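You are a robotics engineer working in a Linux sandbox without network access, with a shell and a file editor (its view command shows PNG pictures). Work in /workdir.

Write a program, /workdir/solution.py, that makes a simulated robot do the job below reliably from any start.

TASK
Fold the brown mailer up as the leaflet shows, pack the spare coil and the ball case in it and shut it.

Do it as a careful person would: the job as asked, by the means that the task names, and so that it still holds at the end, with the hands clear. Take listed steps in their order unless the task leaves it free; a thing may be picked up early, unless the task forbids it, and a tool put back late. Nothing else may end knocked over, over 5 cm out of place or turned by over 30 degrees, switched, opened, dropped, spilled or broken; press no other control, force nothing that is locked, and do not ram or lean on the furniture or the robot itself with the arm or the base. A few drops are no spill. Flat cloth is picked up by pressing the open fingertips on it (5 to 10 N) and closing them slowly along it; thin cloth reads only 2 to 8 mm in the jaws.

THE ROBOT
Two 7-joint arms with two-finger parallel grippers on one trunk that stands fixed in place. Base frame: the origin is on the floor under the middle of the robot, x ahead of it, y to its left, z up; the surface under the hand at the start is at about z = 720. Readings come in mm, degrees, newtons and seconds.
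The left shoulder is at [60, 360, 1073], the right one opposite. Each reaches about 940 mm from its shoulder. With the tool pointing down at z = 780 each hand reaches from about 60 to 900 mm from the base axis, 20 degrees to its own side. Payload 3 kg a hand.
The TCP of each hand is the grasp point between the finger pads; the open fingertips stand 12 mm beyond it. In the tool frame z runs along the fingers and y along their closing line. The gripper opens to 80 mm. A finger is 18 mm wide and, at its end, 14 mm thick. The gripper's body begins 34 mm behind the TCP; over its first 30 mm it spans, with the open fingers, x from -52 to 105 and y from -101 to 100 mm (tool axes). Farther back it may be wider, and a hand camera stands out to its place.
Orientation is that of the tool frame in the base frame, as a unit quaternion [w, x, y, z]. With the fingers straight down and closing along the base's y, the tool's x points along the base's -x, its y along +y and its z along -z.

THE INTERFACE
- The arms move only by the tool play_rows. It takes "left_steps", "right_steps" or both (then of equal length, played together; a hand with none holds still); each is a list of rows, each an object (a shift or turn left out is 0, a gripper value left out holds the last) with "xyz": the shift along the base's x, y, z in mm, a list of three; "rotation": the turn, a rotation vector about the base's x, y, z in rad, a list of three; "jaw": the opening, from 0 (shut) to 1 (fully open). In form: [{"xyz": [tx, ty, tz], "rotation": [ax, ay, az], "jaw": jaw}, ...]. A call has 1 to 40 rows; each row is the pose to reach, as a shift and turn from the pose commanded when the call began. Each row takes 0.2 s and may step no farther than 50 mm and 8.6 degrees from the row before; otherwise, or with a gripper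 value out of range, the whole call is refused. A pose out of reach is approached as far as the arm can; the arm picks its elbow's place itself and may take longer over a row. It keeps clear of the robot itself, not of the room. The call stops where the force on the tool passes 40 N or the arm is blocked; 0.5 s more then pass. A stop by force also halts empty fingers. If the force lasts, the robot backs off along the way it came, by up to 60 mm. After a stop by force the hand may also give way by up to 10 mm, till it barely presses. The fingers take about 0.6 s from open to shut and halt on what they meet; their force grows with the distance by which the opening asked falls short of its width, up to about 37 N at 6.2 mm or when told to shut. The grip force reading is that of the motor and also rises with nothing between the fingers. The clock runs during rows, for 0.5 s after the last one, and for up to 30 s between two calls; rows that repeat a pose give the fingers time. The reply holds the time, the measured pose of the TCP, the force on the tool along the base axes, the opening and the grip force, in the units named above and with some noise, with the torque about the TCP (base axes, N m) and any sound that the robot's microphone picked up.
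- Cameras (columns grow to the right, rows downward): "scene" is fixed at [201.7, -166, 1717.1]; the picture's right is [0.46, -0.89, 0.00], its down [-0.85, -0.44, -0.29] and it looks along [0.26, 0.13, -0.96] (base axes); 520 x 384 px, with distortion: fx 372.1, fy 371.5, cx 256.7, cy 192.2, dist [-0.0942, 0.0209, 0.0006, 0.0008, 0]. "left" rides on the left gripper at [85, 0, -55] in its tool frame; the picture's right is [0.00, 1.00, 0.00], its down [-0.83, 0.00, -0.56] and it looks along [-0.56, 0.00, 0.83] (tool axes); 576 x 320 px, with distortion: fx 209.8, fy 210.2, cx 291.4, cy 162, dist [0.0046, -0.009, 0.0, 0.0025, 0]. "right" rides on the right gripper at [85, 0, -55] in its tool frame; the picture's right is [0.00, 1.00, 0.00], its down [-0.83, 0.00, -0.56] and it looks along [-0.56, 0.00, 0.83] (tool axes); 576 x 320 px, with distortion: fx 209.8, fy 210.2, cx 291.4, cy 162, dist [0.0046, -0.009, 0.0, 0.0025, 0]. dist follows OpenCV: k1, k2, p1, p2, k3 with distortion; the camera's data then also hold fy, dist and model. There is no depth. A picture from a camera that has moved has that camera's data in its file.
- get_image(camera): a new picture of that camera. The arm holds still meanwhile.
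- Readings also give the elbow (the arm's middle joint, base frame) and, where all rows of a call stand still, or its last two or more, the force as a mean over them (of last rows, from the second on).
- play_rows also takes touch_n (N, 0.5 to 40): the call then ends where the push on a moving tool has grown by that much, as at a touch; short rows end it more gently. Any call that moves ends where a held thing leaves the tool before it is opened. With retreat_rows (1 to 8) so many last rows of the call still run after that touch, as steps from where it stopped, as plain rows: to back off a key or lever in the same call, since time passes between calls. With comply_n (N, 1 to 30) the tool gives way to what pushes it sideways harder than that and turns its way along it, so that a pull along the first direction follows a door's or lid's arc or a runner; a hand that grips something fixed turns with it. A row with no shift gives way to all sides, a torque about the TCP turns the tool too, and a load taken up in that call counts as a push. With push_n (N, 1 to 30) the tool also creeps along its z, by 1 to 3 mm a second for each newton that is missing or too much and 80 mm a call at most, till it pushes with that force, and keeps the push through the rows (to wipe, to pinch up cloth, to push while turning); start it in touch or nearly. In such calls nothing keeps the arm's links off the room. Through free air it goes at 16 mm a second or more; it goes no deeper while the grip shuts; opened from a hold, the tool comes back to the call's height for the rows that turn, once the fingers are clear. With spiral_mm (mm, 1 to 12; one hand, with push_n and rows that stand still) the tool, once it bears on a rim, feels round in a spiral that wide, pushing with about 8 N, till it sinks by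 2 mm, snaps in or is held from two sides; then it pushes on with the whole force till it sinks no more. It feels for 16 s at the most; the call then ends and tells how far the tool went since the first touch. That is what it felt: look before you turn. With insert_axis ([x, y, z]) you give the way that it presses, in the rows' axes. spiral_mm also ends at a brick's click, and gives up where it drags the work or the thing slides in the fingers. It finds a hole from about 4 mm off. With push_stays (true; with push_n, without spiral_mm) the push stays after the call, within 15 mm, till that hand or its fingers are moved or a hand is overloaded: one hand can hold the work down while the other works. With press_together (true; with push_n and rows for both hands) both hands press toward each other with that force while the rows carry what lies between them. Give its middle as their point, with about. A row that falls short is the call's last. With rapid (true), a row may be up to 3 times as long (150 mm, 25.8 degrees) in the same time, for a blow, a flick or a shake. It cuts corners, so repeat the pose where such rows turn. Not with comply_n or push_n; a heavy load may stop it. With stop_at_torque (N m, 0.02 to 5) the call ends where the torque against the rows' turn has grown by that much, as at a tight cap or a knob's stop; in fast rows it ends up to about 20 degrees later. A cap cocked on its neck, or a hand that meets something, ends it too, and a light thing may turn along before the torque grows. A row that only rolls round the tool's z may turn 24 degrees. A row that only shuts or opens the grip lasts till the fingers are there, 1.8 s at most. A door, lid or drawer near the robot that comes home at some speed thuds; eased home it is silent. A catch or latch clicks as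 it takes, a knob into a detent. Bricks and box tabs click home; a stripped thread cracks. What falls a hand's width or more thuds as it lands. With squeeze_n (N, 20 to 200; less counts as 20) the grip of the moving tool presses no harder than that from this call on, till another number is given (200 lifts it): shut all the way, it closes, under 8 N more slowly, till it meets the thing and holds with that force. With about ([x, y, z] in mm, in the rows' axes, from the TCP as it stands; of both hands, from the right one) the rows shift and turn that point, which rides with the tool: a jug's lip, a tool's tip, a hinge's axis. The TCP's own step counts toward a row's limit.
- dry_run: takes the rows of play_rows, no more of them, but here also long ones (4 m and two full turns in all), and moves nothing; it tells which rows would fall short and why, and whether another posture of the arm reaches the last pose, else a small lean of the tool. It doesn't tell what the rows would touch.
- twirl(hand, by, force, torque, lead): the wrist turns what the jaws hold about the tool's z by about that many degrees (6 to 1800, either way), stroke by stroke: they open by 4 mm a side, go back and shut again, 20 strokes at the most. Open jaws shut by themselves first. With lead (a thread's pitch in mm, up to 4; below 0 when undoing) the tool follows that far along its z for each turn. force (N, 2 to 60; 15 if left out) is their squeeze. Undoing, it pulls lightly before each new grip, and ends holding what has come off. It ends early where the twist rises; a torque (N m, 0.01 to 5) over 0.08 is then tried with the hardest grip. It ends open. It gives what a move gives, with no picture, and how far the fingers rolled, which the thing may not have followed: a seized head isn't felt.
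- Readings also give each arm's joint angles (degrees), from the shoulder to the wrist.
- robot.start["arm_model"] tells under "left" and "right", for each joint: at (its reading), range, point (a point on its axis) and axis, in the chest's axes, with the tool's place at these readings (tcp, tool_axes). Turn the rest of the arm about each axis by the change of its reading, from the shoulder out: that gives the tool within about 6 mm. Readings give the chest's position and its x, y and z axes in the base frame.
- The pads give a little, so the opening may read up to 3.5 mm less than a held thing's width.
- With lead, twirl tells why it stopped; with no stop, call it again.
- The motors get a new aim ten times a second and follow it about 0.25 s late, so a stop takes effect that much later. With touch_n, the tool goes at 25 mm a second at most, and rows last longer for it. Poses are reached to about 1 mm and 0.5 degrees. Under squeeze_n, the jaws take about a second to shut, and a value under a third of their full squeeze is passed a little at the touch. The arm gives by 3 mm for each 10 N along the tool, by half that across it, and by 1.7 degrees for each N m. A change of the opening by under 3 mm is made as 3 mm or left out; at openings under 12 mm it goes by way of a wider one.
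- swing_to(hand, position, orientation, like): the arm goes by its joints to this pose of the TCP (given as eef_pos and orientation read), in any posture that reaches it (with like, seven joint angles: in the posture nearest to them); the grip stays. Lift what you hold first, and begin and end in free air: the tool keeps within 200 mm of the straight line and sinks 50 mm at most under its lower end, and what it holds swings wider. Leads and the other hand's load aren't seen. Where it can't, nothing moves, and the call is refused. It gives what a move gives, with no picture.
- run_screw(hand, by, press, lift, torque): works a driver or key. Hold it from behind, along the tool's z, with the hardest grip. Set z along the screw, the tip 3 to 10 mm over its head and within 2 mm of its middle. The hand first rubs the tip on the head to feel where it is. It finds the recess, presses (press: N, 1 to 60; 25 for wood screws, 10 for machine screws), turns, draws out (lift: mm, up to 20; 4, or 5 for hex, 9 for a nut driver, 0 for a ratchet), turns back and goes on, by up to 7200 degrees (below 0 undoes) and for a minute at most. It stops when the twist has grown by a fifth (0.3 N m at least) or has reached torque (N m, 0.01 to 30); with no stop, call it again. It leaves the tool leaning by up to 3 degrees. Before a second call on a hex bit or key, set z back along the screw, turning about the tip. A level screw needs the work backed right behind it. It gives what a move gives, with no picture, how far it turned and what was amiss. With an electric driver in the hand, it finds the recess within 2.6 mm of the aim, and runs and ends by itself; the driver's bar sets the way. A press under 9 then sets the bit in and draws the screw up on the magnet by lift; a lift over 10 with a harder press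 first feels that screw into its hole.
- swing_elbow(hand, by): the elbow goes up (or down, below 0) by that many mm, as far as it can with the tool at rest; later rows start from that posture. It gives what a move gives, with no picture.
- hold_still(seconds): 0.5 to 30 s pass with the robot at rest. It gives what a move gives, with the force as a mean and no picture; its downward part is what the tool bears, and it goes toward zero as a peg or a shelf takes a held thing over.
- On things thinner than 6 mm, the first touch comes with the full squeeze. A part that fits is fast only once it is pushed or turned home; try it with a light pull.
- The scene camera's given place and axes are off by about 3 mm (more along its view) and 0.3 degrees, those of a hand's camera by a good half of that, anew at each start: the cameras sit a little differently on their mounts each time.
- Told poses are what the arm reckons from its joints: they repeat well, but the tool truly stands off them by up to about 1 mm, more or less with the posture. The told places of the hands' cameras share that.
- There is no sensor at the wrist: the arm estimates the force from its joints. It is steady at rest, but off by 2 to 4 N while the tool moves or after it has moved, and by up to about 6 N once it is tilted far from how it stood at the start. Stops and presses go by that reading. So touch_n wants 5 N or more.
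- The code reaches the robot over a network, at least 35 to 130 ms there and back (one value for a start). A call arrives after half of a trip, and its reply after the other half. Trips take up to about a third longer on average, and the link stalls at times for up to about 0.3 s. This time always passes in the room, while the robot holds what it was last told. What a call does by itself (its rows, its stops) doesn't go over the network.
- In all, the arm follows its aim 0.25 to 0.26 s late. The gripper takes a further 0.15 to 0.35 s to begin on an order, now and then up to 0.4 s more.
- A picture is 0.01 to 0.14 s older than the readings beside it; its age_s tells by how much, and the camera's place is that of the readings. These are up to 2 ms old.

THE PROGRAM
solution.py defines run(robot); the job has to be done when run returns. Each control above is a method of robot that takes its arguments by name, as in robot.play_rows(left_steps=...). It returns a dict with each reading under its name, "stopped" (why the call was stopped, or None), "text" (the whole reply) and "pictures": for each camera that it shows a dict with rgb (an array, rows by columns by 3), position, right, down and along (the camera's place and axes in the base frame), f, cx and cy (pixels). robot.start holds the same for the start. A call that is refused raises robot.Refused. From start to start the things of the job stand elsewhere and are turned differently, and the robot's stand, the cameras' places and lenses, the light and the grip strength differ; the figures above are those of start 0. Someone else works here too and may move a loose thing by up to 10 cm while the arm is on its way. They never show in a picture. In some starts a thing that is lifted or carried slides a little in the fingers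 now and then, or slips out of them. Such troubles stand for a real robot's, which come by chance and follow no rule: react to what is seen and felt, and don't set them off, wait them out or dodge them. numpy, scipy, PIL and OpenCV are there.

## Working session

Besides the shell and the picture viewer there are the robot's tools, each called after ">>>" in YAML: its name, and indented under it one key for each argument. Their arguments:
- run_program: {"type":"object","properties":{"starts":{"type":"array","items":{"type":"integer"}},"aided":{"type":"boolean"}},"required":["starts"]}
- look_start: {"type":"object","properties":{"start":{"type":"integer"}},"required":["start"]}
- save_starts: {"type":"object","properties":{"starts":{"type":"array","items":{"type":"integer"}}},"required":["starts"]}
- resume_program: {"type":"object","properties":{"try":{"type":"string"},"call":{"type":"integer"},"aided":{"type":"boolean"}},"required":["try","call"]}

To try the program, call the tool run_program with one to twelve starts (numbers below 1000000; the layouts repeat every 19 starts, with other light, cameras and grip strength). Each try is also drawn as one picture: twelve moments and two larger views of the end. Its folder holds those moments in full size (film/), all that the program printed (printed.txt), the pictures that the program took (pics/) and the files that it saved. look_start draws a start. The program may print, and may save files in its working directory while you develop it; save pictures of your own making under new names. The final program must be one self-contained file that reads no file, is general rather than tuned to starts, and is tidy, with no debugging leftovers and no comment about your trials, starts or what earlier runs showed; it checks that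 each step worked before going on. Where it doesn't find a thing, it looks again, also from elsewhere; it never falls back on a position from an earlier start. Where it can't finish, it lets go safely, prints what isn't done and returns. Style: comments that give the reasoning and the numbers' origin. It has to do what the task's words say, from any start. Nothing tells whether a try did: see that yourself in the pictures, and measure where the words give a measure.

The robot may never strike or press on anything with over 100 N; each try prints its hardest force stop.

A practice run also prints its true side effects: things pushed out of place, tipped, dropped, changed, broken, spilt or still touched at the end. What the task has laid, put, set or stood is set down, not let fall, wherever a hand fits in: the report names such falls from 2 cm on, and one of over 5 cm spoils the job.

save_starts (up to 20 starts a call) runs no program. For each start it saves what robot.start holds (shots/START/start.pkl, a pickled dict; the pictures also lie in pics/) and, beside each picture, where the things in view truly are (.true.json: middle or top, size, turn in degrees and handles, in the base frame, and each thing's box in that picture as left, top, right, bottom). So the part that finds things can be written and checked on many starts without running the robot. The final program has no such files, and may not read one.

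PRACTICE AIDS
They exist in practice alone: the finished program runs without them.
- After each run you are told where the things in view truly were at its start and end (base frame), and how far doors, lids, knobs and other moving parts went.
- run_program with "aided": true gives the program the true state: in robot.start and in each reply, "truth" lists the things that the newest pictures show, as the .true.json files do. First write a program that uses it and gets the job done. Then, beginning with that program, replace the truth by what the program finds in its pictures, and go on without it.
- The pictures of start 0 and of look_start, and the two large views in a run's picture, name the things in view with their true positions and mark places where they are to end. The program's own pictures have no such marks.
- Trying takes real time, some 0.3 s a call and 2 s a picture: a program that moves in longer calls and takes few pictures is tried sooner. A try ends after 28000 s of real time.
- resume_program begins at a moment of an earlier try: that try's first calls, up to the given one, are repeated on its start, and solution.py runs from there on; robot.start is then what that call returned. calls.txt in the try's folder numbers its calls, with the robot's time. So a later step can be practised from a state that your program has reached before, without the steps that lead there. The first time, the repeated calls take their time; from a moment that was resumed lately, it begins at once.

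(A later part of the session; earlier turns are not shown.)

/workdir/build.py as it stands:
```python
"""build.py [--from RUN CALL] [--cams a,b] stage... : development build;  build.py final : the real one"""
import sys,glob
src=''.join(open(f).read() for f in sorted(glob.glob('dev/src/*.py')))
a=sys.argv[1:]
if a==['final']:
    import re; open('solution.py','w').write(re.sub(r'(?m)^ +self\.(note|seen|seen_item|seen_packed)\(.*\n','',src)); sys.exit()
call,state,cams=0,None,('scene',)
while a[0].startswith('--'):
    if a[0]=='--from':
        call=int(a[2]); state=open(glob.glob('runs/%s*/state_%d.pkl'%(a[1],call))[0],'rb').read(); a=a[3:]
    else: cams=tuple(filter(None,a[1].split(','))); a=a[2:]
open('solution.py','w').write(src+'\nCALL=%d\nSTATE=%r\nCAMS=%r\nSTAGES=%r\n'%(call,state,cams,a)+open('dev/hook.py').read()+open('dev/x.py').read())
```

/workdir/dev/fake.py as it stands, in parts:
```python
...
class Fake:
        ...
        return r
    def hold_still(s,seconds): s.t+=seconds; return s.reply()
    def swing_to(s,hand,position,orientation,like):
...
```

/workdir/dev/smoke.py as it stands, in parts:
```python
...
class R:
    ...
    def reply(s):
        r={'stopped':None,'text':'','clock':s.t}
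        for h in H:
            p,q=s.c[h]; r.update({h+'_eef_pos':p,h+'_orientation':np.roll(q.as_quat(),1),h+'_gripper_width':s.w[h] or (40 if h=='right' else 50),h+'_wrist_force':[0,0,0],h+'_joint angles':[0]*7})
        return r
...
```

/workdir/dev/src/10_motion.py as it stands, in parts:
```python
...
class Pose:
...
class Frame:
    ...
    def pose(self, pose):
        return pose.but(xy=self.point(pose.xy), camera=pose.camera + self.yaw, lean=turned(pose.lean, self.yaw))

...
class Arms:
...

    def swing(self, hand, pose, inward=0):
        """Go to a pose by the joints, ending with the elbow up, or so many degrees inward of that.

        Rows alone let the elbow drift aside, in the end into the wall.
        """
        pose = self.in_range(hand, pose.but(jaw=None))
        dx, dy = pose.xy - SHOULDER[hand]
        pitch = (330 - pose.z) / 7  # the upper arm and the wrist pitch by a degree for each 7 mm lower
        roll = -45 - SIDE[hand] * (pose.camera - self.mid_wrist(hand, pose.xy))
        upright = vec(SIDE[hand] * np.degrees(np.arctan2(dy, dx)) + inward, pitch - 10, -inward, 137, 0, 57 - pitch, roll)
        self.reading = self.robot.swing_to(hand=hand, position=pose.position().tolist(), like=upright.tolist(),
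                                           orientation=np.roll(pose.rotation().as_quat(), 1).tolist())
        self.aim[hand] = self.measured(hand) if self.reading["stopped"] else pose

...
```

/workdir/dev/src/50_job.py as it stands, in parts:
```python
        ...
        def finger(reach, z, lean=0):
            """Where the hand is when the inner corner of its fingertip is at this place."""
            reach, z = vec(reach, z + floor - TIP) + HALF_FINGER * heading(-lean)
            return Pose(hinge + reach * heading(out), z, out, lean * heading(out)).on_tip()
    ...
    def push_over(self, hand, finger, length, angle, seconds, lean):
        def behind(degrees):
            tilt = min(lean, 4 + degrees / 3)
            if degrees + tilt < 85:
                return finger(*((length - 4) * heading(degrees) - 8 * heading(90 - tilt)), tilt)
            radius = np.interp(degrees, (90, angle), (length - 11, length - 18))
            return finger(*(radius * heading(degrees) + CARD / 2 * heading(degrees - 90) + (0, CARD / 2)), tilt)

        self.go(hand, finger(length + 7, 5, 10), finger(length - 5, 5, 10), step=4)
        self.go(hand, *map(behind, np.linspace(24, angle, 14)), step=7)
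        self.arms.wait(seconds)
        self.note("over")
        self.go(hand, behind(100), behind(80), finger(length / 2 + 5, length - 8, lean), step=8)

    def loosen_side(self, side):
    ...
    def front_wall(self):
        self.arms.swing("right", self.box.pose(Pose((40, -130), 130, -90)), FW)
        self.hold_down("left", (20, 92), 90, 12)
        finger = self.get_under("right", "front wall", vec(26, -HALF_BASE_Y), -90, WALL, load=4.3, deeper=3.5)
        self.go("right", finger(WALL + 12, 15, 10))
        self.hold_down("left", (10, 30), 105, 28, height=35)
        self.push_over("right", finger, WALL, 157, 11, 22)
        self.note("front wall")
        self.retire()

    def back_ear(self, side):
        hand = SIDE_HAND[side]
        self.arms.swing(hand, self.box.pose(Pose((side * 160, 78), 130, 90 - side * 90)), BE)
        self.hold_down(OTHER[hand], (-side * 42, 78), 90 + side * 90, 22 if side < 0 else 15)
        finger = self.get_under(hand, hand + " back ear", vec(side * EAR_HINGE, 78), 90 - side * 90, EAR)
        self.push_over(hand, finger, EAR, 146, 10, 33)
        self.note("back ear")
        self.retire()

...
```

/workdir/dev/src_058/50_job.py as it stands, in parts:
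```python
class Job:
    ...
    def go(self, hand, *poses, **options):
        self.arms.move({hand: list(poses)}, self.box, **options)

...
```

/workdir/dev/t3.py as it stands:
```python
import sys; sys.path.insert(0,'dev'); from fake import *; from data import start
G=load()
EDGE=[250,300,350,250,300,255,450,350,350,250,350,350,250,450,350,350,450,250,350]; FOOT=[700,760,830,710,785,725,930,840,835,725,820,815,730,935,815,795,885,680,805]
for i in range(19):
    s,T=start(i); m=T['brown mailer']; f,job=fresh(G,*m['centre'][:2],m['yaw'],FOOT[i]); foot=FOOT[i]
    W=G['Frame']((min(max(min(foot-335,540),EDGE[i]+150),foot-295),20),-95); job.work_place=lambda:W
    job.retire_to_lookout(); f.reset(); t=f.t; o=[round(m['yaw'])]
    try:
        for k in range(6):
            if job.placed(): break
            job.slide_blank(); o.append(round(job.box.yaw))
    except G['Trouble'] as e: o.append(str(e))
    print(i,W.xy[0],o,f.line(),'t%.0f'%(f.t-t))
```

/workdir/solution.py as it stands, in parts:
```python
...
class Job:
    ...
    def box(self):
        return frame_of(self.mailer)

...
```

```bash
cd /workdir && python3 - <<'E'
p='dev/src/50_job.py'; s=open(p).read()
s=s.replace(", 130, -90)), FW)",", 130, -90)))").replace('''        self.arms.swing(hand, self.box.pose(Pose((side * 160, 78), 130, 90 - side * 90)), BE)
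''','').replace("finger(length / 2 + 5, length - 8, lean), step=8)","finger(length / 2 + 5, length - 8, lean), step=8)\n        self.go(hand, finger(length / 2 + 15, length + 10))")
open(p,'w').write(s)
p='dev/src/10_motion.py'; s=open(p).read()
s=s.replace("def swing(self, hand, pose, inward=0):","def swing(self, hand, pose):").replace(", or so many degrees inward of that.\n\n        Rows alone let the elbow drift aside, in the end into the wall.\n        ",". Rows alone let it drift aside, in the end into the wall.").replace(" + inward, pitch - 10, -inward,",", pitch - 10, 0,")
open(p,'w').write(s)
E
python3 dev/fake.py 385,450 20 -95 "job.front_wall()" 'job.back_ear(-1)' 'job.back_ear(1)' | grep -v base | cut -c20-; sed -i 's/job.retire_to_lookout(); f.reset()/job.retire(); f.reset()/; s/job.slide_blank(); o.append/job.slide_blank(); job.retire(); o.append/; s/min(max(min(foot-335,540),EDGE\[i\]+150),foot-295)/min(max(520,EDGE[i]+122),foot-295)/' dev/t3.py; python3 dev/t3.py | cut -c1-125; python3 build.py '0:11'; sed -i "s/h+'_joint angles':\[0\]\*7/h+'_joint angles':[0]*7,h+'_elbow':[0]*3/; s/^    def hold_still/    def swing_to(s,hand,position,orientation,like): s.c[hand]=(np.array(position),Rot.from_quat(np.roll(orientation,-1))); return s.reply()\n    def hold_still/" dev/smoke.py; python3 dev/smoke.py | grep -v "^   !" | tail
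```

```text
    gap(11,cam/cam,20) lim(18,rq4,8) elb(-359,5) wall-397 leaf(90,cam,7) q3 47 dev200 t64
    gap(25,hub/hub,35) lim(29,lq4,30) elb(-359,28) wall-397 leaf(117,palm,31) q3 50 dev0 t53
    gap(31,hub/hub,54) lim(21,rq6,58) elb(-443,59) wall-483 leaf(120,palm,48) q3 46 dev0 t53
    gap(8,plate/l7,13) lim(24,rq4,8) elb(-359,5) wall-396 leaf(90,cam,7) q3 42 dev200 t64
    gap(14,hub/hub,35) lim(35,rq4,28) elb(-359,28) wall-396 leaf(117,palm,31) q3 46 dev0 t53
    gap(24,hub/hub,54) lim(30,rq6,58) elb(-437,59) wall-481 leaf(120,palm,48) q3 47 dev0 t53
0 405.0 [-98, -95] gap(124,palm/palm,7) lim(7,lq4,9) elb(-359,5) wall-397 leaf(187,fing,8) q3 39 dev0 t17
1 465.0 [-103, -95] gap(123,hub/l6,7) lim(17,rq4,11) elb(-358,5) wall-396 leaf(153,fing,7) q3 26 dev0 t16
2 520.0 [11, -95] gap(155,hub/l6,8) lim(23,lq4,5) elb(-358,5) wall-395 leaf(54,fing,9) q3 9 dev0 t24
3 415.0 [53, -25, -95] gap(119,palm/palm,16) lim(7,lq4,5) elb(-359,5) wall-397 leaf(62,fing,8) q3 22 dev0 t42
4 490.0 [88, -157, -95] gap(115,hub/l6,17) lim(19,lq4,10) elb(-358,5) wall-396 leaf(65,fing,9) q3 17 dev0 t45
5 430.0 [-8, -95] gap(101,l6/hub,7) lim(12,rq4,12) elb(-359,5) wall-397 leaf(92,fing,7) q3 25 dev0 t23
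6 572.0 [104, -156, -95] gap(112,hub/l6,17) lim(31,lq4,10) elb(-348,5) wall-386 leaf(116,fing,9) q3 16 dev0 t45
7 520.0 [-95] gap(999,) lim(999,) elb(0,) wall0 leaf(999,) q3 0 dev0 t0
8 520.0 [-168, -95] gap(102,hub/l6,7) lim(22,rq4,5) elb(-358,5) wall-395 leaf(116,fing,7) q3 13 dev0 t19
9 430.0 [-169, -95] gap(100,hub/l6,7) lim(11,lq4,9) elb(-359,5) wall-397 leaf(60,fing,6) q3 18 dev0 t19
10 520.0 [170, -95] gap(146,palm/hub,11) lim(16,rq4,5) elb(-358,5) wall-395 leaf(60,fing,9) q3 8 dev0 t23
11 520.0 [26, -27, -95] gap(119,palm/palm,16) lim(17,rq4,5) elb(-358,5) wall-395 leaf(58,fing,8) q3 8 dev0 t40
12 435.0 [-78, -95] gap(121,palm/palm,7) lim(13,rq4,11) elb(-359,5) wall-397 leaf(165,fing,8) q3 18 dev0 t17
13 572.0 [-132, -95] gap(117,hub/hub,7) lim(34,lq4,9) elb(-348,5) wall-386 leaf(231,fing,7) q3 9 dev0 t17
14 520.0 [-142, -95] gap(119,palm/palm,7) lim(25,lq4,9) elb(-358,5) wall-395 leaf(127,fing,6) q3 7 dev0 t19
15 500.0 [-125, -95] gap(109,hub/l6,7) lim(22,rq4,11) elb(-358,5) wall-395 leaf(110,fing,7) q3 23 dev0 t18
16 572.0 [71, -24, -95] gap(115,l6/hub,17) lim(28,lq4,5) elb(-348,5) wall-386 leaf(79,fing,9) q3 9 dev0 t44
17 385.0 [-85, -95] gap(126,palm/palm,7) lim(6,rq4,11) elb(-359,5) wall-397 leaf(165,fing,8) q3 40 dev0 t18
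18 510.0 [116, -158, -95] gap(113,hub/l6,17) lim(14,rq4,5) elb(-358,5) wall-395 leaf(68,fing,9) q3 17 dev0 t44
78 t=103 LOOK 1.00 (503 21 -95) liw=1/?
89 t=121 trouble: the flap's edge is not where it was seen:  || l(-206 0 13) e(0 0 0) F(0 0 0) w50 | r(37 0 7) e(0 0 0) F(0 0 0) w50 | 
98 t=125 LOOK 0.99 (500 22 -95) liw=2/?
109 t=143 trouble: the flap's edge is not where it was seen:  || l(-206 0 13) e(0 0 0) F(0 0 0) w50 | r(37 0 7) e(0 0 0) F(0 0 0) w50 | 
118 t=148 LOOK 0.99 (497 22 -95) liw=3/?
TROUBLE it did not work in 3 tries
121 t=148 trouble:  || 
Trouble: the flap's edge is not where it was seen.
Trouble: the flap's edge is not where it was seen.
Trouble: the flap's edge is not where it was seen.
```

>>> run_program:
  starts: [17,16,3]
  aided: true

```text
start 17: the program ran to its end; ended at 373 s after 204 calls; force stops 3, the hardest at 40 N; side effects: none; picture: runs/067_start17/film.png
truly, at the start (base frame, mm): brown mailer middle [377.0, 141.0, 721.0], turned -85.0 degrees; spare coil middle [579.0, 300.0, 729.0], turned -76.0 degrees; brown mailer inside top [381.0, 141.0, 723.0], turned -85.0 degrees; ball case middle [642.0, -284.0, 729.0], turned 172.0 degrees; brown mailer left lid wing middle [531.0, 255.0, 721.0], turned to 0.0 degrees (shut 90.0, open 0.0); brown mailer left back ear middle [448.0, 256.0, 721.0], turned to 0.0 degrees (shut 90.0, open 0.0); brown mailer lid middle [541.0, 157.0, 721.0], turned to -0.0 degrees (shut 90.0, open 0.0); brown mailer back wall middle [460.0, 149.0, 721.0], turned to -0.0 degrees (shut 90.0, open 0.0); brown mailer left outer wall middle [366.0, 259.0, 721.0], turned to -0.0 degrees (shut 90.0, open 0.0); brown mailer left wall top middle [362.0, 293.0, 721.0], turned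 to 0.0 degrees (shut 90.0, open 0.0); brown mailer left inner wall middle [359.0, 326.0, 721.0], turned to 0.0 degrees (shut 90.0, open 0.0); brown mailer tuck flap middle [618.0, 164.0, 721.0], turned to -0.0 degrees (shut 90.0, open 0.0); brown mailer left front ear middle [285.0, 241.0, 721.0], turned to -0.0 degrees (shut 90.0, open 0.0); brown mailer right lid wing middle [550.0, 58.0, 721.0], turned to 0.0 degrees (shut 90.0, open 0.0); brown mailer right back ear middle [468.0, 41.0, 721.0], turned to 0.0 degrees (shut 90.0, open 0.0); brown mailer right inner wall middle [395.0, -44.0, 721.0], turned to 0.0 degrees (shut 90.0, open 0.0)
truly, at the end (base frame, mm): brown mailer middle [396.0, 19.0, 722.0], turned -92.0 degrees; spare coil middle [470.0, 366.0, 729.0], turned -75.0 degrees; brown mailer inside top [400.0, 19.0, 723.0], turned -92.0 degrees; ball case middle [642.0, -284.0, 729.0], turned 172.0 degrees; brown mailer right back ear middle [474.0, -71.0, 745.0], turned to 87.3 degrees (shut 90.0, open 0.0); brown mailer left back ear middle [481.0, 101.0, 745.0], turned to 87.1 degrees (shut 90.0, open 0.0); brown mailer back wall middle [479.0, 15.0, 721.0], turned to 0.0 degrees (shut 90.0, open 0.0); brown mailer right outer wall middle [391.0, -100.0, 722.0], turned to 0.0 degrees (shut 90.0, open 0.0); brown mailer right wall top middle [389.0, -134.0, 722.0], turned to -0.3 degrees (shut 90.0, open 0.0); brown mailer right lid wing middle [556.0, -88.0, 722.0], turned to 0.2 degrees (shut 90.0, open 0.0); brown mailer right inner wall middle [388.0, -164.0, 736.0], turned to 28.7 degrees (shut 90.0, open 0.0); brown mailer left lid wing middle [565.0, 111.0, 722.0], turned to 0.3 degrees (shut 90.0, open 0.0); brown mailer left outer wall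 middle [401.0, 138.0, 722.0], turned to 0.1 degrees (shut 90.0, open 0.0); brown mailer lid middle [560.0, 12.0, 722.0], turned to 0.1 degrees (shut 90.0, open 0.0); brown mailer left wall top middle [403.0, 171.0, 722.0], turned to -0.3 degrees (shut 90.0, open 0.0); brown mailer right front ear middle [330.0, -84.0, 751.0], turned to -23.6 degrees (shut 90.0, open 0.0)
truly, parts that move: brown mailer left lid wing turns from 90 (shut) to 0 (open) degrees: 0 at the start, 0 to 0.3 on the way, 0.3 at the end; brown mailer left back ear turns from 90 (shut) to 0 (open) degrees: 0 at the start, 0 to 147.3 on the way, 87.1 at the end; brown mailer lid turns from 90 (shut) to 0 (open) degrees: -0 at the start, -0 to 0.1 on the way, 0.1 at the end; brown mailer back wall turns from 90 (shut) to 0 (open) degrees: -0 at the start, -0.1 to 0.2 on the way, 0 at the end; brown mailer left outer wall turns from 90 (shut) to 0 (open) degrees: -0 at the start, -0.1 to 0.3 on the way, 0.1 at the end; brown mailer left wall top turns from 90 (shut) to 0 (open) degrees: 0 at the start, -0.7 to 1.8 on the way, -0.3 at the end; brown mailer left inner wall turns from 90 (shut) to 0 (open) degrees: 0 at the start, 0 to 58.3 on the way, 29.5 at the end; brown mailer tuck flap turns from 90 (shut) to 0 (open) degrees: -0 at the start, -0 to -0 on the way, -0 at the end
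Trouble: stopped in row 6 (left hand): the force on the tool passed its limit at 40 N (the readings are from after the stop); the commanded pose is now the measured one.
Trouble: stopped in row 9 (right hand): the arm was blocked (forearm on something outside); the commanded pose is now the measured one.

start 16: the program ran to its end; ended at 268 s after 154 calls; force stops 1, the hardest at 40 N; side effects: none; picture: runs/067_start16/film.png
truly, at the start (base frame, mm): brown mailer middle [635.0, -32.0, 721.0], turned 71.0 degrees; spare coil middle [893.0, 382.0, 729.0], turned 63.0 degrees; brown mailer inside top [631.0, -31.0, 723.0], turned 71.0 degrees; ball case middle [795.0, -177.0, 729.0], turned -162.0 degrees; brown mailer left inner wall middle [574.0, -208.0, 721.0], turned to 0.0 degrees (shut 90.0, open 0.0); brown mailer left wall top middle [585.0, -177.0, 721.0], turned to 0.0 degrees (shut 90.0, open 0.0); brown mailer left back ear middle [523.0, -108.0, 721.0], turned to 0.0 degrees (shut 90.0, open 0.0); brown mailer left outer wall middle [596.0, -145.0, 721.0], turned to -0.0 degrees (shut 90.0, open 0.0); brown mailer left lid wing middle [447.0, -72.0, 721.0], turned to 0.0 degrees (shut 90.0, open 0.0); brown mailer left front ear middle [677.0, -161.0, 721.0], turned to -0.0 degrees (shut 90.0, open 0.0); brown mailer back wall middle [557.0, -5.0, 721.0], turned to -0.0 degrees (shut 90.0, open 0.0); brown mailer lid middle [480.0, 22.0, 721.0], turned to -0.0 degrees (shut 90.0, open 0.0); brown mailer front wall middle [713.0, -59.0, 721.0], turned to 0.0 degrees (shut 90.0, open 0.0); brown mailer tuck flap middle [407.0, 47.0, 721.0], turned to -0.0 degrees (shut 90.0, open 0.0)
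truly, at the end (base frame, mm): brown mailer middle [609.0, 25.0, 721.0], turned -88.0 degrees; spare coil middle [893.0, 382.0, 729.0], turned 63.0 degrees; brown mailer inside top [613.0, 25.0, 723.0], turned -88.0 degrees; ball case middle [561.0, -319.0, 729.0], turned -162.0 degrees; brown mailer left inner wall middle [603.0, 208.0, 736.0], turned to 28.4 degrees (shut 90.0, open 0.0); brown mailer right inner wall middle [615.0, -157.0, 736.0], turned to 28.9 degrees (shut 90.0, open 0.0); brown mailer left wall top middle [604.0, 178.0, 722.0], turned to -0.2 degrees (shut 90.0, open 0.0); brown mailer right wall top middle [614.0, -128.0, 722.0], turned to -0.2 degrees (shut 90.0, open 0.0); brown mailer left outer wall middle [605.0, 144.0, 722.0], turned to 0.0 degrees (shut 90.0, open 0.0); brown mailer right outer wall middle [613.0, -94.0, 722.0], turned to 0.1 degrees (shut 90.0, open 0.0); brown mailer right front ear middle [531.0, -85.0, 722.0], turned to 0.1 degrees (shut 90.0, open 0.0); brown mailer left front ear middle [524.0, 130.0, 722.0], turned to 0.6 degrees (shut 90.0, open 0.0); brown mailer left back ear middle [687.0, 136.0, 722.0], turned to 0.6 degrees (shut 90.0, open 0.0); brown mailer right back ear middle [694.0, -80.0, 722.0], turned to 1.0 degrees (shut 90.0, open 0.0); brown mailer left lid wing middle [770.0, 130.0, 722.0], turned to 0.4 degrees (shut 90.0, open 0.0); brown mailer front wall middle [526.0, 22.0, 722.0], turned to 0.0 degrees (shut 90.0, open 0.0)
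truly, parts that move: brown mailer left inner wall turns from 90 (shut) to 0 (open) degrees: 0 at the start, 0 to 55.2 on the way, 28.4 at the end; brown mailer left wall top turns from 90 (shut) to 0 (open) degrees: 0 at the start, -0.2 to 5.9 on the way, -0.2 at the end; brown mailer left back ear turns from 90 (shut) to 0 (open) degrees: 0 at the start, 0 to 0.6 on the way, 0.6 at the end; brown mailer left outer wall turns from 90 (shut) to 0 (open) degrees: -0 at the start, -0.1 to 0.2 on the way, 0 at the end; brown mailer left lid wing turns from 90 (shut) to 0 (open) degrees: 0 at the start, 0 to 0.4 on the way, 0.4 at the end; brown mailer left front ear turns from 90 (shut) to 0 (open) degrees: -0 at the start, -0 to 1 on the way, 0.6 at the end; brown mailer back wall turns from 90 (shut) to 0 (open) degrees: -0 at the start, -0 to 1.8 on the way, 0 at the end; brown mailer lid turns from 90 (shut) to 0 (open) degrees: -0 at the start, -0 to 0.3 on the way, 0 at the end
Trouble: a hand could not reach its place.
Trouble: a hand could not reach its place.
Trouble: a hand could not reach its place.

start 3: the program ran to its end; ended at 319 s after 160 calls; force stops 1, the hardest at 40 N; side effects: none; picture: runs/067_start3/film.png
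truly, at the start (base frame, mm): brown mailer middle [471.0, -26.0, 721.0], turned 53.0 degrees; spare coil middle [541.0, 336.0, 729.0], turned 53.0 degrees; brown mailer inside top [468.0, -24.0, 723.0], turned 53.0 degrees; ball case middle [444.0, -322.0, 729.0], turned -93.0 degrees; brown mailer right inner wall middle [584.0, 122.0, 721.0], turned to 0.0 degrees (shut 90.0, open 0.0); leaflet middle [808.0, 69.0, 853.0], turned -94.0 degrees; brown mailer right wall top middle [564.0, 95.0, 721.0], turned to 0.0 degrees (shut 90.0, open 0.0); brown mailer right outer wall middle [544.0, 68.0, 721.0], turned to -0.0 degrees (shut 90.0, open 0.0); brown mailer right back ear middle [472.0, 109.0, 721.0], turned to 0.0 degrees (shut 90.0, open 0.0); brown mailer right front ear middle [602.0, 10.0, 721.0], turned to -0.0 degrees (shut 90.0, open 0.0); brown mailer right lid wing middle [401.0, 153.0, 721.0], turned to 0.0 degrees (shut 90.0, open 0.0); filament spool middle [820.0, -415.0, 752.0], turned -90.0 degrees; brown mailer back wall middle [405.0, 24.0, 721.0], turned to -0.0 degrees (shut 90.0, open 0.0); brown mailer front wall middle [537.0, -76.0, 721.0], turned to 0.0 degrees (shut 90.0, open 0.0); brown mailer left front ear middle [471.0, -162.0, 721.0], turned to -0.0 degrees (shut 90.0, open 0.0); brown mailer lid middle [341.0, 73.0, 721.0], turned to -0.0 degrees (shut 90.0, open 0.0)
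truly, at the end (base frame, mm): brown mailer middle [431.0, 18.0, 722.0], turned -93.0 degrees; spare coil middle [541.0, 336.0, 729.0], turned 53.0 degrees; brown mailer inside top [435.0, 18.0, 723.0], turned -93.0 degrees; ball case middle [444.0, -322.0, 729.0], turned -93.0 degrees; brown mailer right back ear middle [508.0, -71.0, 745.0], turned to 87.1 degrees (shut 90.0, open 0.0); brown mailer left back ear middle [516.0, 101.0, 745.0], turned to 87.3 degrees (shut 90.0, open 0.0); brown mailer back wall middle [514.0, 15.0, 721.0], turned to -0.0 degrees (shut 90.0, open 0.0); brown mailer right outer wall middle [425.0, -100.0, 722.0], turned to 0.1 degrees (shut 90.0, open 0.0); brown mailer right wall top middle [424.0, -134.0, 722.0], turned to -0.1 degrees (shut 90.0, open 0.0); brown mailer right inner wall middle [422.0, -164.0, 736.0], turned to 29.1 degrees (shut 90.0, open 0.0); brown mailer right lid wing middle [591.0, -88.0, 722.0], turned to 0.2 degrees (shut 90.0, open 0.0); brown mailer left lid wing middle [600.0, 110.0, 722.0], turned to 0.2 degrees (shut 90.0, open 0.0); brown mailer left outer wall middle [436.0, 137.0, 722.0], turned to 0.1 degrees (shut 90.0, open 0.0); brown mailer lid middle [595.0, 11.0, 722.0], turned to 0.1 degrees (shut 90.0, open 0.0); brown mailer right front ear middle [364.0, -85.0, 751.0], turned to -22.4 degrees (shut 90.0, open 0.0); brown mailer left wall top middle [438.0, 171.0, 722.0], turned to -0.2 degrees (shut 90.0, open 0.0)
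truly, parts that move: brown mailer right inner wall turns from 90 (shut) to 0 (open) degrees: 0 at the start, 0 to 57.1 on the way, 29.1 at the end; brown mailer right wall top turns from 90 (shut) to 0 (open) degrees: 0 at the start, -0.5 to 3.7 on the way, -0.1 at the end; brown mailer right outer wall turns from 90 (shut) to 0 (open) degrees: -0 at the start, -0.1 to 0.6 on the way, 0.1 at the end; brown mailer right back ear turns from 90 (shut) to 0 (open) degrees: 0 at the start, 0 to 146.9 on the way, 87.1 at the end; brown mailer right front ear turns from 90 (shut) to 0 (open) degrees: -0 at the start, -44.1 to 0.1 on the way, -22.4 at the end; brown mailer right lid wing turns from 90 (shut) to 0 (open) degrees: 0 at the start, 0 to 0.2 on the way, 0.2 at the end; brown mailer back wall turns from 90 (shut) to 0 (open) degrees: -0 at the start, -0 to 0.2 on the way, -0 at the end; brown mailer front wall turns from 90 (shut) to 0 (open) degrees: 0 at the start, 0 to 150.8 on the way, 89.6 at the end
Trouble: stopped in row 1 (right hand): the arm was blocked (forearm on something outside); the commanded pose is now the measured one.
```

```bash
cd /workdir; for d in runs/067*; do echo "## $d"; grep -E "LOOK|ITEM|PACKED|TROUBLE|trouble|!|==|Error|File" $d/log.txt | cut -c1-170; done
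```

```text
## runs/067_start16
8 ITEM case 0.87 0.86 (793 -177 18) err(1.9 0.3 -0)
20 t=27 LOOK 1.00 (636 -32 71) err(0.3 0.7 0.2)
33 t=54 LOOK 1.01 (597 -15 -21) err(-1.0 -1.3 -0.0)
45 t=77 LOOK 1.05 (576 22 -93) err(0.7 -0.8 0.1)
== call 45 after 0
66 t=114 LOOK 1.05 (577 21 -93) err(0.6 0.4 0.2) liw=27/29
86 t=151 LOOK 1.05 (578 21 -93) err(0.9 0.2 0.1) riw=27/30
== call 86 after 1
   ! 97 ['right hand out of reach, approached as far as the arm can: row 4 (row 4: the arm would meet the other arm; short by 5.0 mm and 0.0 degrees)']
98 t=174 trouble: a hand could not reach its place: box(2 4 0) z2 tilt2  || l(21 98 16) e(0 0 0) F(2 7 17) w50 | r(26 -118 19) e(0 0 0) F(0 -13 0) w0 | 
   ! 99 ['stopped in row 2 (left hand): the force on the tool passed its limit at 40 N']
109 t=191 LOOK 1.02 (584 21 -92) err(0.9 0.5 0.4) fw=1/?
   ! 120 ['right hand out of reach, approached as far as the arm can: row 2 (row 2: the arm would meet the other arm; short by 4.0 mm and 0.0 degrees)']
121 t=213 trouble: a hand could not reach its place: box(2 5 -1)  || l(21 99 16) e(0 0 0) F(1 7 19) w50 | r(26 -117 13) e(0 0 0) F(1 -13 -3) w0 | 
130 t=229 LOOK 1.02 (597 23 -90) err(0.2 0.4 0.3) fw=1/0
   ! 141 ['right hand out of reach, approached as far as the arm can: row 2 (row 2: the arm would meet the other arm; short by 4.0 mm and 0.0 degrees)']
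142 t=252 trouble: a hand could not reach its place: box(1 4 0)  || l(21 98 16) e(0 0 0) F(-1 4 20) w50 | r(26 -118 13) e(0 0 0) F(0 -15 1) w0 | 
151 t=267 LOOK 1.01 (609 26 -88) err(0.7 -0.2 0.1) fw=0/0
TROUBLE it did not work in 3 tries
154 t=267 trouble: box(1 0 0) riw=29 || 
## runs/067_start17
8 ITEM coil 0.85 0.92 (578 298 1) err(1.5 2.5 -77)
20 t=24 LOOK 1.01 (377 141 276) err(-0.5 0.1 -0.6)
32 t=44 LOOK 1.02 (388 21 -92) err(0.8 -1.0 -0.4)
44 t=62 LOOK 1.01 (389 21 -92) err(0.8 -0.8 -0.1)
56 t=81 LOOK 1.02 (388 21 -92) err(0.6 -1.3 0.0)
== call 56 after 0
   ! 64 ['stopped in row 3 (right hand): the force on the tool passed its limit at 40 N']
79 t=122 LOOK 1.01 (389 20 -92) err(0.9 -1.0 -0.1) liw=30/30
   ! 88 ['stopped in row 5 (left hand): the force on the tool passed its limit at 40 N']
   ! 89 ['stopped in row 6 (left hand): the force on the tool passed its limit at 40 N']
90 t=143 trouble: stopped in row 6 (left hand): the force on the tool passed its limit at 40 N (the readings are from after the stop); the commanded pose is now the measu
99 t=156 LOOK 1.02 (390 22 -92) err(1.1 -1.1 -0.1) riw=1/-0
119 t=193 LOOK 1.01 (390 22 -92) err(1.0 -0.7 -0.0) riw=28/29
== call 119 after 1
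151 t=264 LOOK 0.94 (395 19 -92) err(0.4 0.1 0.1) fw=91/? lfe=0/-24 rfe=0/-24
== call 151 after 2
179 t=321 LOOK 1.00 (396 19 -92) err(0.1 -0.8 0.4) lfe=0/-24 lbe=91/87 rfe=0/-24
   ! 198 ['the right forearm leant on something, up to 27 N', 'stopped in row 9 (right hand): the arm was blocked (forearm on something outside); the commanded pose is no
199 t=368 trouble: stopped in row 9 (right hand): the arm was blocked (forearm on something outside); the commanded pose is now the measured one: box(0 0 0) rbe=87 || l(-
   ! 201 ['the right forearm leant on something, up to 29 N', 'stopped in row 4 (right hand): the arm was blocked (forearm on something outside); the commanded pose is no
TROUBLE stopped in row 4 (right hand): the arm was blocked (forearm on something outside); the commanded pose is now the measured one
204 t=372 trouble: box(0 0 0)  || l(-56 79 60) e(0 0 0) F(2 1 0) w70 | r(120 76 52) e(0 0 0) F(-1 0 -1) w20 | 
## runs/067_start3
18 t=32 LOOK 1.01 (437 -15 -22) err(0.6 0.3 -0.3)
30 t=56 LOOK 1.00 (420 20 -93) err(-0.0 1.6 -0.3)
== call 30 after 0
51 t=94 LOOK 1.01 (421 20 -93) err(-0.3 1.1 -0.3) liw=27/29
72 t=132 LOOK 1.01 (421 20 -93) err(0.0 0.8 -0.3) riw=28/29
== call 72 after 1
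   ! 92 ['stopped in row 3 (left hand): the force on the tool passed its limit at 40 N']
106 t=208 LOOK 0.98 (428 18 -92) err(0.2 0.6 -0.5) fw=90/? lfe=0/-22 rfe=0/-22
== call 106 after 2
134 t=267 LOOK 0.98 (429 19 -93) err(0.6 0.7 -0.4) lfe=0/-22 lbe=89/87 rfe=0/-22
   ! 153 ['the right forearm leant on something, up to 34 N', 'hardest press of base, trunk or arm so far: 33 N']
   ! 154 ['the right forearm leant on something, up to 39 N', 'hardest press of base, trunk or arm so far: 39 N', 'stopped in row 1 (right hand): the arm was blocked (for
155 t=315 trouble: stopped in row 1 (right hand): the arm was blocked (forearm on something outside); the commanded pose is now the measured one: box(1 2 0) rbe=87 || l(-
   ! 156 ['the right forearm leant on something, up to 16 N', 'hardest press of base, trunk or arm so far: 39 N']
   ! 157 ['the right forearm leant on something, up to 37 N', 'hardest press of base, trunk or arm so far: 39 N', 'stopped in row 2 (right hand): the arm was blocked (for
TROUBLE stopped in row 2 (right hand): the arm was blocked (forearm on something outside); the commanded pose is now the measured one
160 t=319 trouble: box(1 2 0)  || l(-55 80 60) e(0 0 0) F(1 2 -1) w70 | r(122 76 50) e(0 0 0) F(2 -1 0) w20 | 
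```

```bash
cd /workdir && ls && ls dev dev/src && wc -l dev/src/*.py && cat dev/src/10_motion.py
```

```text
a.png
build.py
dev
geo.py
last.sh
lastb.sh
m1.png
m2.png
mont.py
pics
runs
shots
snaps
solution.py
start0
dev:
all.sh
armd.py
data.py
e1.py
fake.py
hook.py
joints.py
kin.py
lib0.py
model.py
rect.py
smoke.py
src
src_058
t1.py
t2.py
t3.py
top.py
x.py

dev/src:
10_motion.py
20_vision.py
30_survey.py
40_look.py
50_job.py
60_shut.py
70_flow.py
  222 dev/src/10_motion.py
  202 dev/src/20_vision.py
   56 dev/src/30_survey.py
  220 dev/src/40_look.py
  229 dev/src/50_job.py
  107 dev/src/60_shut.py
  147 dev/src/70_flow.py
 1183 total
import re
from collections import namedtuple
from itertools import takewhile

import cv2
import numpy as np
from scipy.spatial.transform import Rotation

TABLE = 720.0
SHOULDER = {"left": np.array([60.0, 360.0]), "right": np.array([60.0, -360.0])}
SIDE = {"left": -1, "right": 1}
SIDE_HAND = {-1: "left", 1: "right"}
OTHER = {"left": "right", "right": "left"}
TIP = 12.0          # the fingertips stand this far beyond the TCP
HALF_FINGER = 9.0   # half a finger's width
FINGER = 14.0       # a finger's thickness
CARD = 2.8

HALF_BASE_X, HALF_BASE_Y = 88.3, 52.4
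WALL = 61.0
LID = 102.0
TUCK = 55.0
EAR_HINGE, EAR = 85.0, 48.5
WALL_TOP = 6.6
INNER_WALL, HALF_INNER_WALL, TAB = 57.0, 48.5, 3.5
WING_HINGE = 77.0
EAR_OUTLINE = ((0, 2.6), (EAR, 2.6), (EAR, 41), (27, 58.4), (0, 58.4))
WING_OUTLINE = ((0, 3), (15, 6), (23, 10), (38, 25), (48, 42), (53, 60), (53, 77), (0, 97))
TUCK_OUTLINE = ((73, 0), (73, 39), (68, 50), (57, TUCK))
ITEM_HEIGHT = 18.0


def vec(*values):
    return np.array(values, float)


def heading(degrees):
    return vec(np.cos(np.radians(degrees)), np.sin(np.radians(degrees)))


def turned(v, degrees):
    c, s = heading(degrees)
    v = np.asarray(v, float)
    return np.stack([c * v[..., 0] - s * v[..., 1], s * v[..., 0] + c * v[..., 1]], -1)


def wrap(degrees, middle=0.0):
    return (degrees - middle + 180) % 360 - 180 + middle


class Trouble(Exception):
    """A step did not go as planned."""


class Pose:
    def __init__(self, xy, z, camera, lean=(0, 0), jaw=None):
        self.xy, self.z, self.camera = np.array(xy, float), float(z), float(camera)
        self.lean, self.jaw = np.array(lean, float), jaw

    @classmethod
    def of(cls, xy, z, rotation):
        up = -rotation.apply([0, 0, 1])
        angle = np.degrees(np.arccos(np.clip(up[2], -1, 1)))
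        lean = up[:2] * angle / max(np.hypot(*up[:2]), 1e-9)
        side = (cls(xy, z, 0, lean).rotation().inv() * rotation).apply([1, 0, 0])
        return cls(xy, z, -np.degrees(np.arctan2(side[1], side[0])), lean)

    def but(self, **changes):
        return Pose(**{**vars(self), **changes})

    def position(self):
        return vec(*self.xy, TABLE + self.z)

    def rotation(self):
        tilt = Rotation.from_rotvec(vec(-self.lean[1], self.lean[0], 0), degrees=True)
        return tilt * Rotation.from_euler("xz", [180, self.camera], degrees=True)

    def backed(self, distance):
        """The pose drawn back along the fingers."""
        back = -distance * self.rotation().apply([0, 0, 1])
        return self.but(xy=self.xy + back[:2], z=self.z + back[2])

    def on_tip(self):
        """The pose that puts the fingertips, not the TCP, at this place."""
        return self.backed(TIP)

    def toward(self, other, part):
        return Pose(*(a + (b - a) * part for a, b in zip(
            (self.xy, self.z, self.camera, self.lean), (other.xy, other.z, other.camera, other.lean))), other.jaw)


class Frame:
    def __init__(self, xy=(0, 0), yaw=0.0):
        self.xy, self.yaw = np.array(xy, float), float(yaw)

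    def point(self, xy):
        return self.xy + turned(xy, self.yaw)

    def local(self, xy):
        return turned(np.asarray(xy) - self.xy, -self.yaw)

    def pose(self, pose):
        return pose.but(xy=self.point(pose.xy), camera=pose.camera + self.yaw, lean=turned(pose.lean, self.yaw))

    def local_pose(self, pose):
        return pose.but(xy=self.local(pose.xy), camera=pose.camera - self.yaw, lean=turned(pose.lean, -self.yaw))


ROOM = Frame()


class Arms:
    def __init__(self, robot):
        self.robot, self.reading = robot, robot.start
        self.aim = {hand: self.measured(hand) for hand in SHOULDER}
        self.jaw = {hand: None for hand in SHOULDER}
        self.clicks = 0

    def measured(self, hand, frame=ROOM):
        x, y, z = self.reading[hand + "_eef_pos"]
        rotation = Rotation.from_quat(np.roll(self.reading[hand + "_orientation"], -1))
        return frame.local_pose(self.in_range(hand, Pose.of((x, y), z - TABLE, rotation)))

    def width(self, hand):
        return self.reading[hand + "_gripper_width"]

    def at(self, hand, frame=ROOM):
        return frame.local_pose(self.aim[hand])

    def lag(self, hand, frame=ROOM):
        """How far the hand is held back from its aim: at about 2.3 N a millimetre, a finer gauge than the force reading."""
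        return self.measured(hand, frame).position() - self.at(hand, frame).position()

    @staticmethod
    def mid_wrist(hand, xy):
        """The camera's bearing with the last joint in the middle of its range, which is 164 degrees either way."""
        dx, dy = xy - SHOULDER[hand]
        return np.degrees(np.arctan2(dy, dx)) - SIDE[hand] * 135

    def in_range(self, hand, pose):
        return pose.but(camera=wrap(pose.camera, self.mid_wrist(hand, pose.xy)))

    def rows(self, paths, frame, step, turn):
        rows = {hand: [] for hand in paths}
        now = {hand: self.aim[hand] for hand in paths}
        for i in range(max(map(len, paths.values()))):
            goal = {hand: self.in_range(hand, frame.pose(path[min(i, len(path) - 1)])) for hand, path in paths.items()}
            count = 1
            for hand in paths:
                a, b = now[hand], goal[hand]
                angle = np.hypot(b.camera - a.camera, np.linalg.norm(b.lean - a.lean))
                count = max(count, np.linalg.norm(b.position() - a.position()) / step, angle / turn)
            count = int(np.ceil(count - 1e-6))
            for hand in paths:
                rows[hand] += [now[hand].toward(goal[hand], k / count) for k in range(1, count + 1)]
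            now = goal
        return rows

    def row(self, hand, pose):
        start = self.aim[hand]
        row = {"xyz": (pose.position() - start.position()).tolist(),
               "rotation": (pose.rotation() * start.rotation().inv()).as_rotvec().tolist()}
        # An order to shut that is given again makes shut fingers open for a moment, so only changes are sent.
        if pose.jaw not in (None, self.jaw[hand]):
            row["jaw"], self.jaw[hand] = pose.jaw / 80, pose.jaw
        return row

    def move(self, paths, frame=ROOM, step=40.0, turn=8.0, knocks=2, yielding=False, **options):
        rows = self.rows(paths, frame, step, turn)
        while any(rows.values()):
            steps = {hand + "_steps": [self.row(hand, pose) for pose in rows[hand][:40]] for hand in rows}
            self.reading = self.robot.play_rows(**steps, **options)
            self.clicks += self.reading["text"].count("click")
            stop = self.reading["stopped"]
            if not stop and "out of reach" not in self.reading["text"]:
                for hand in rows:
                    self.aim[hand], rows[hand] = rows[hand][:40][-1].but(jaw=None), rows[hand][40:]
                continue
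            # After a stop the robot takes the measured poses of both hands as its aims.
            resting = {hand: [self.aim[hand]] for hand in SHOULDER if hand not in rows}
            self.aim = {hand: self.measured(hand) for hand in SHOULDER}
            row = re.search(r"row (\d+).*(passed its limit%s)" % ("|left the tool" * yielding), stop or "")
            if not row or not knocks:
                raise Trouble(stop or "a hand could not reach its place")
            # A fingertip that chatters on something hard trips the limit too, so go on from just before the stop.
            knocks -= 1
            if resting:
                self.move(resting, step=2, knocks=0)
            done = max(int(row.group(1)) - 2, 0)
            self.jaw.update(dict.fromkeys(rows))
            rows = self.rows({hand: rows[hand][done:] for hand in rows}, ROOM, step, turn)

    def swing(self, hand, pose):
        """Go to a pose by the joints, ending with the elbow up. Rows alone let it drift aside, in the end into the wall."""
        pose = self.in_range(hand, pose.but(jaw=None))
        dx, dy = pose.xy - SHOULDER[hand]
        pitch = (330 - pose.z) / 7  # the upper arm and the wrist pitch by a degree for each 7 mm lower
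        roll = -45 - SIDE[hand] * (pose.camera - self.mid_wrist(hand, pose.xy))
        upright = vec(SIDE[hand] * np.degrees(np.arctan2(dy, dx)), pitch - 10, 0, 137, 0, 57 - pitch, roll)
        self.reading = self.robot.swing_to(hand=hand, position=pose.position().tolist(), like=upright.tolist(),
                                           orientation=np.roll(pose.rotation().as_quat(), 1).tolist())
        self.aim[hand] = self.measured(hand) if self.reading["stopped"] else pose

    def picture(self, hand):
        return self.robot.get_image(camera=hand)["pictures"][hand]

    def wait(self, seconds):
        self.reading = self.robot.hold_still(seconds=seconds)
        self.clicks += self.reading["text"].count("click")

    def travel(self, goals, frame=ROOM, height=110.0, **options):
        """Up, across and down again."""
        paths = {}
        for hand, goal in goals.items():
            now = self.at(hand, frame)
            paths[hand] = [now.but(z=max(now.z, height)), goal.but(z=max(goal.z, height)), goal]
        self.move(paths, frame, **options)

    def grip(self, hand, jaw, **options):
        self.move({hand: [self.aim[hand].but(jaw=jaw)]}, **options)
        return self.width(hand)
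```

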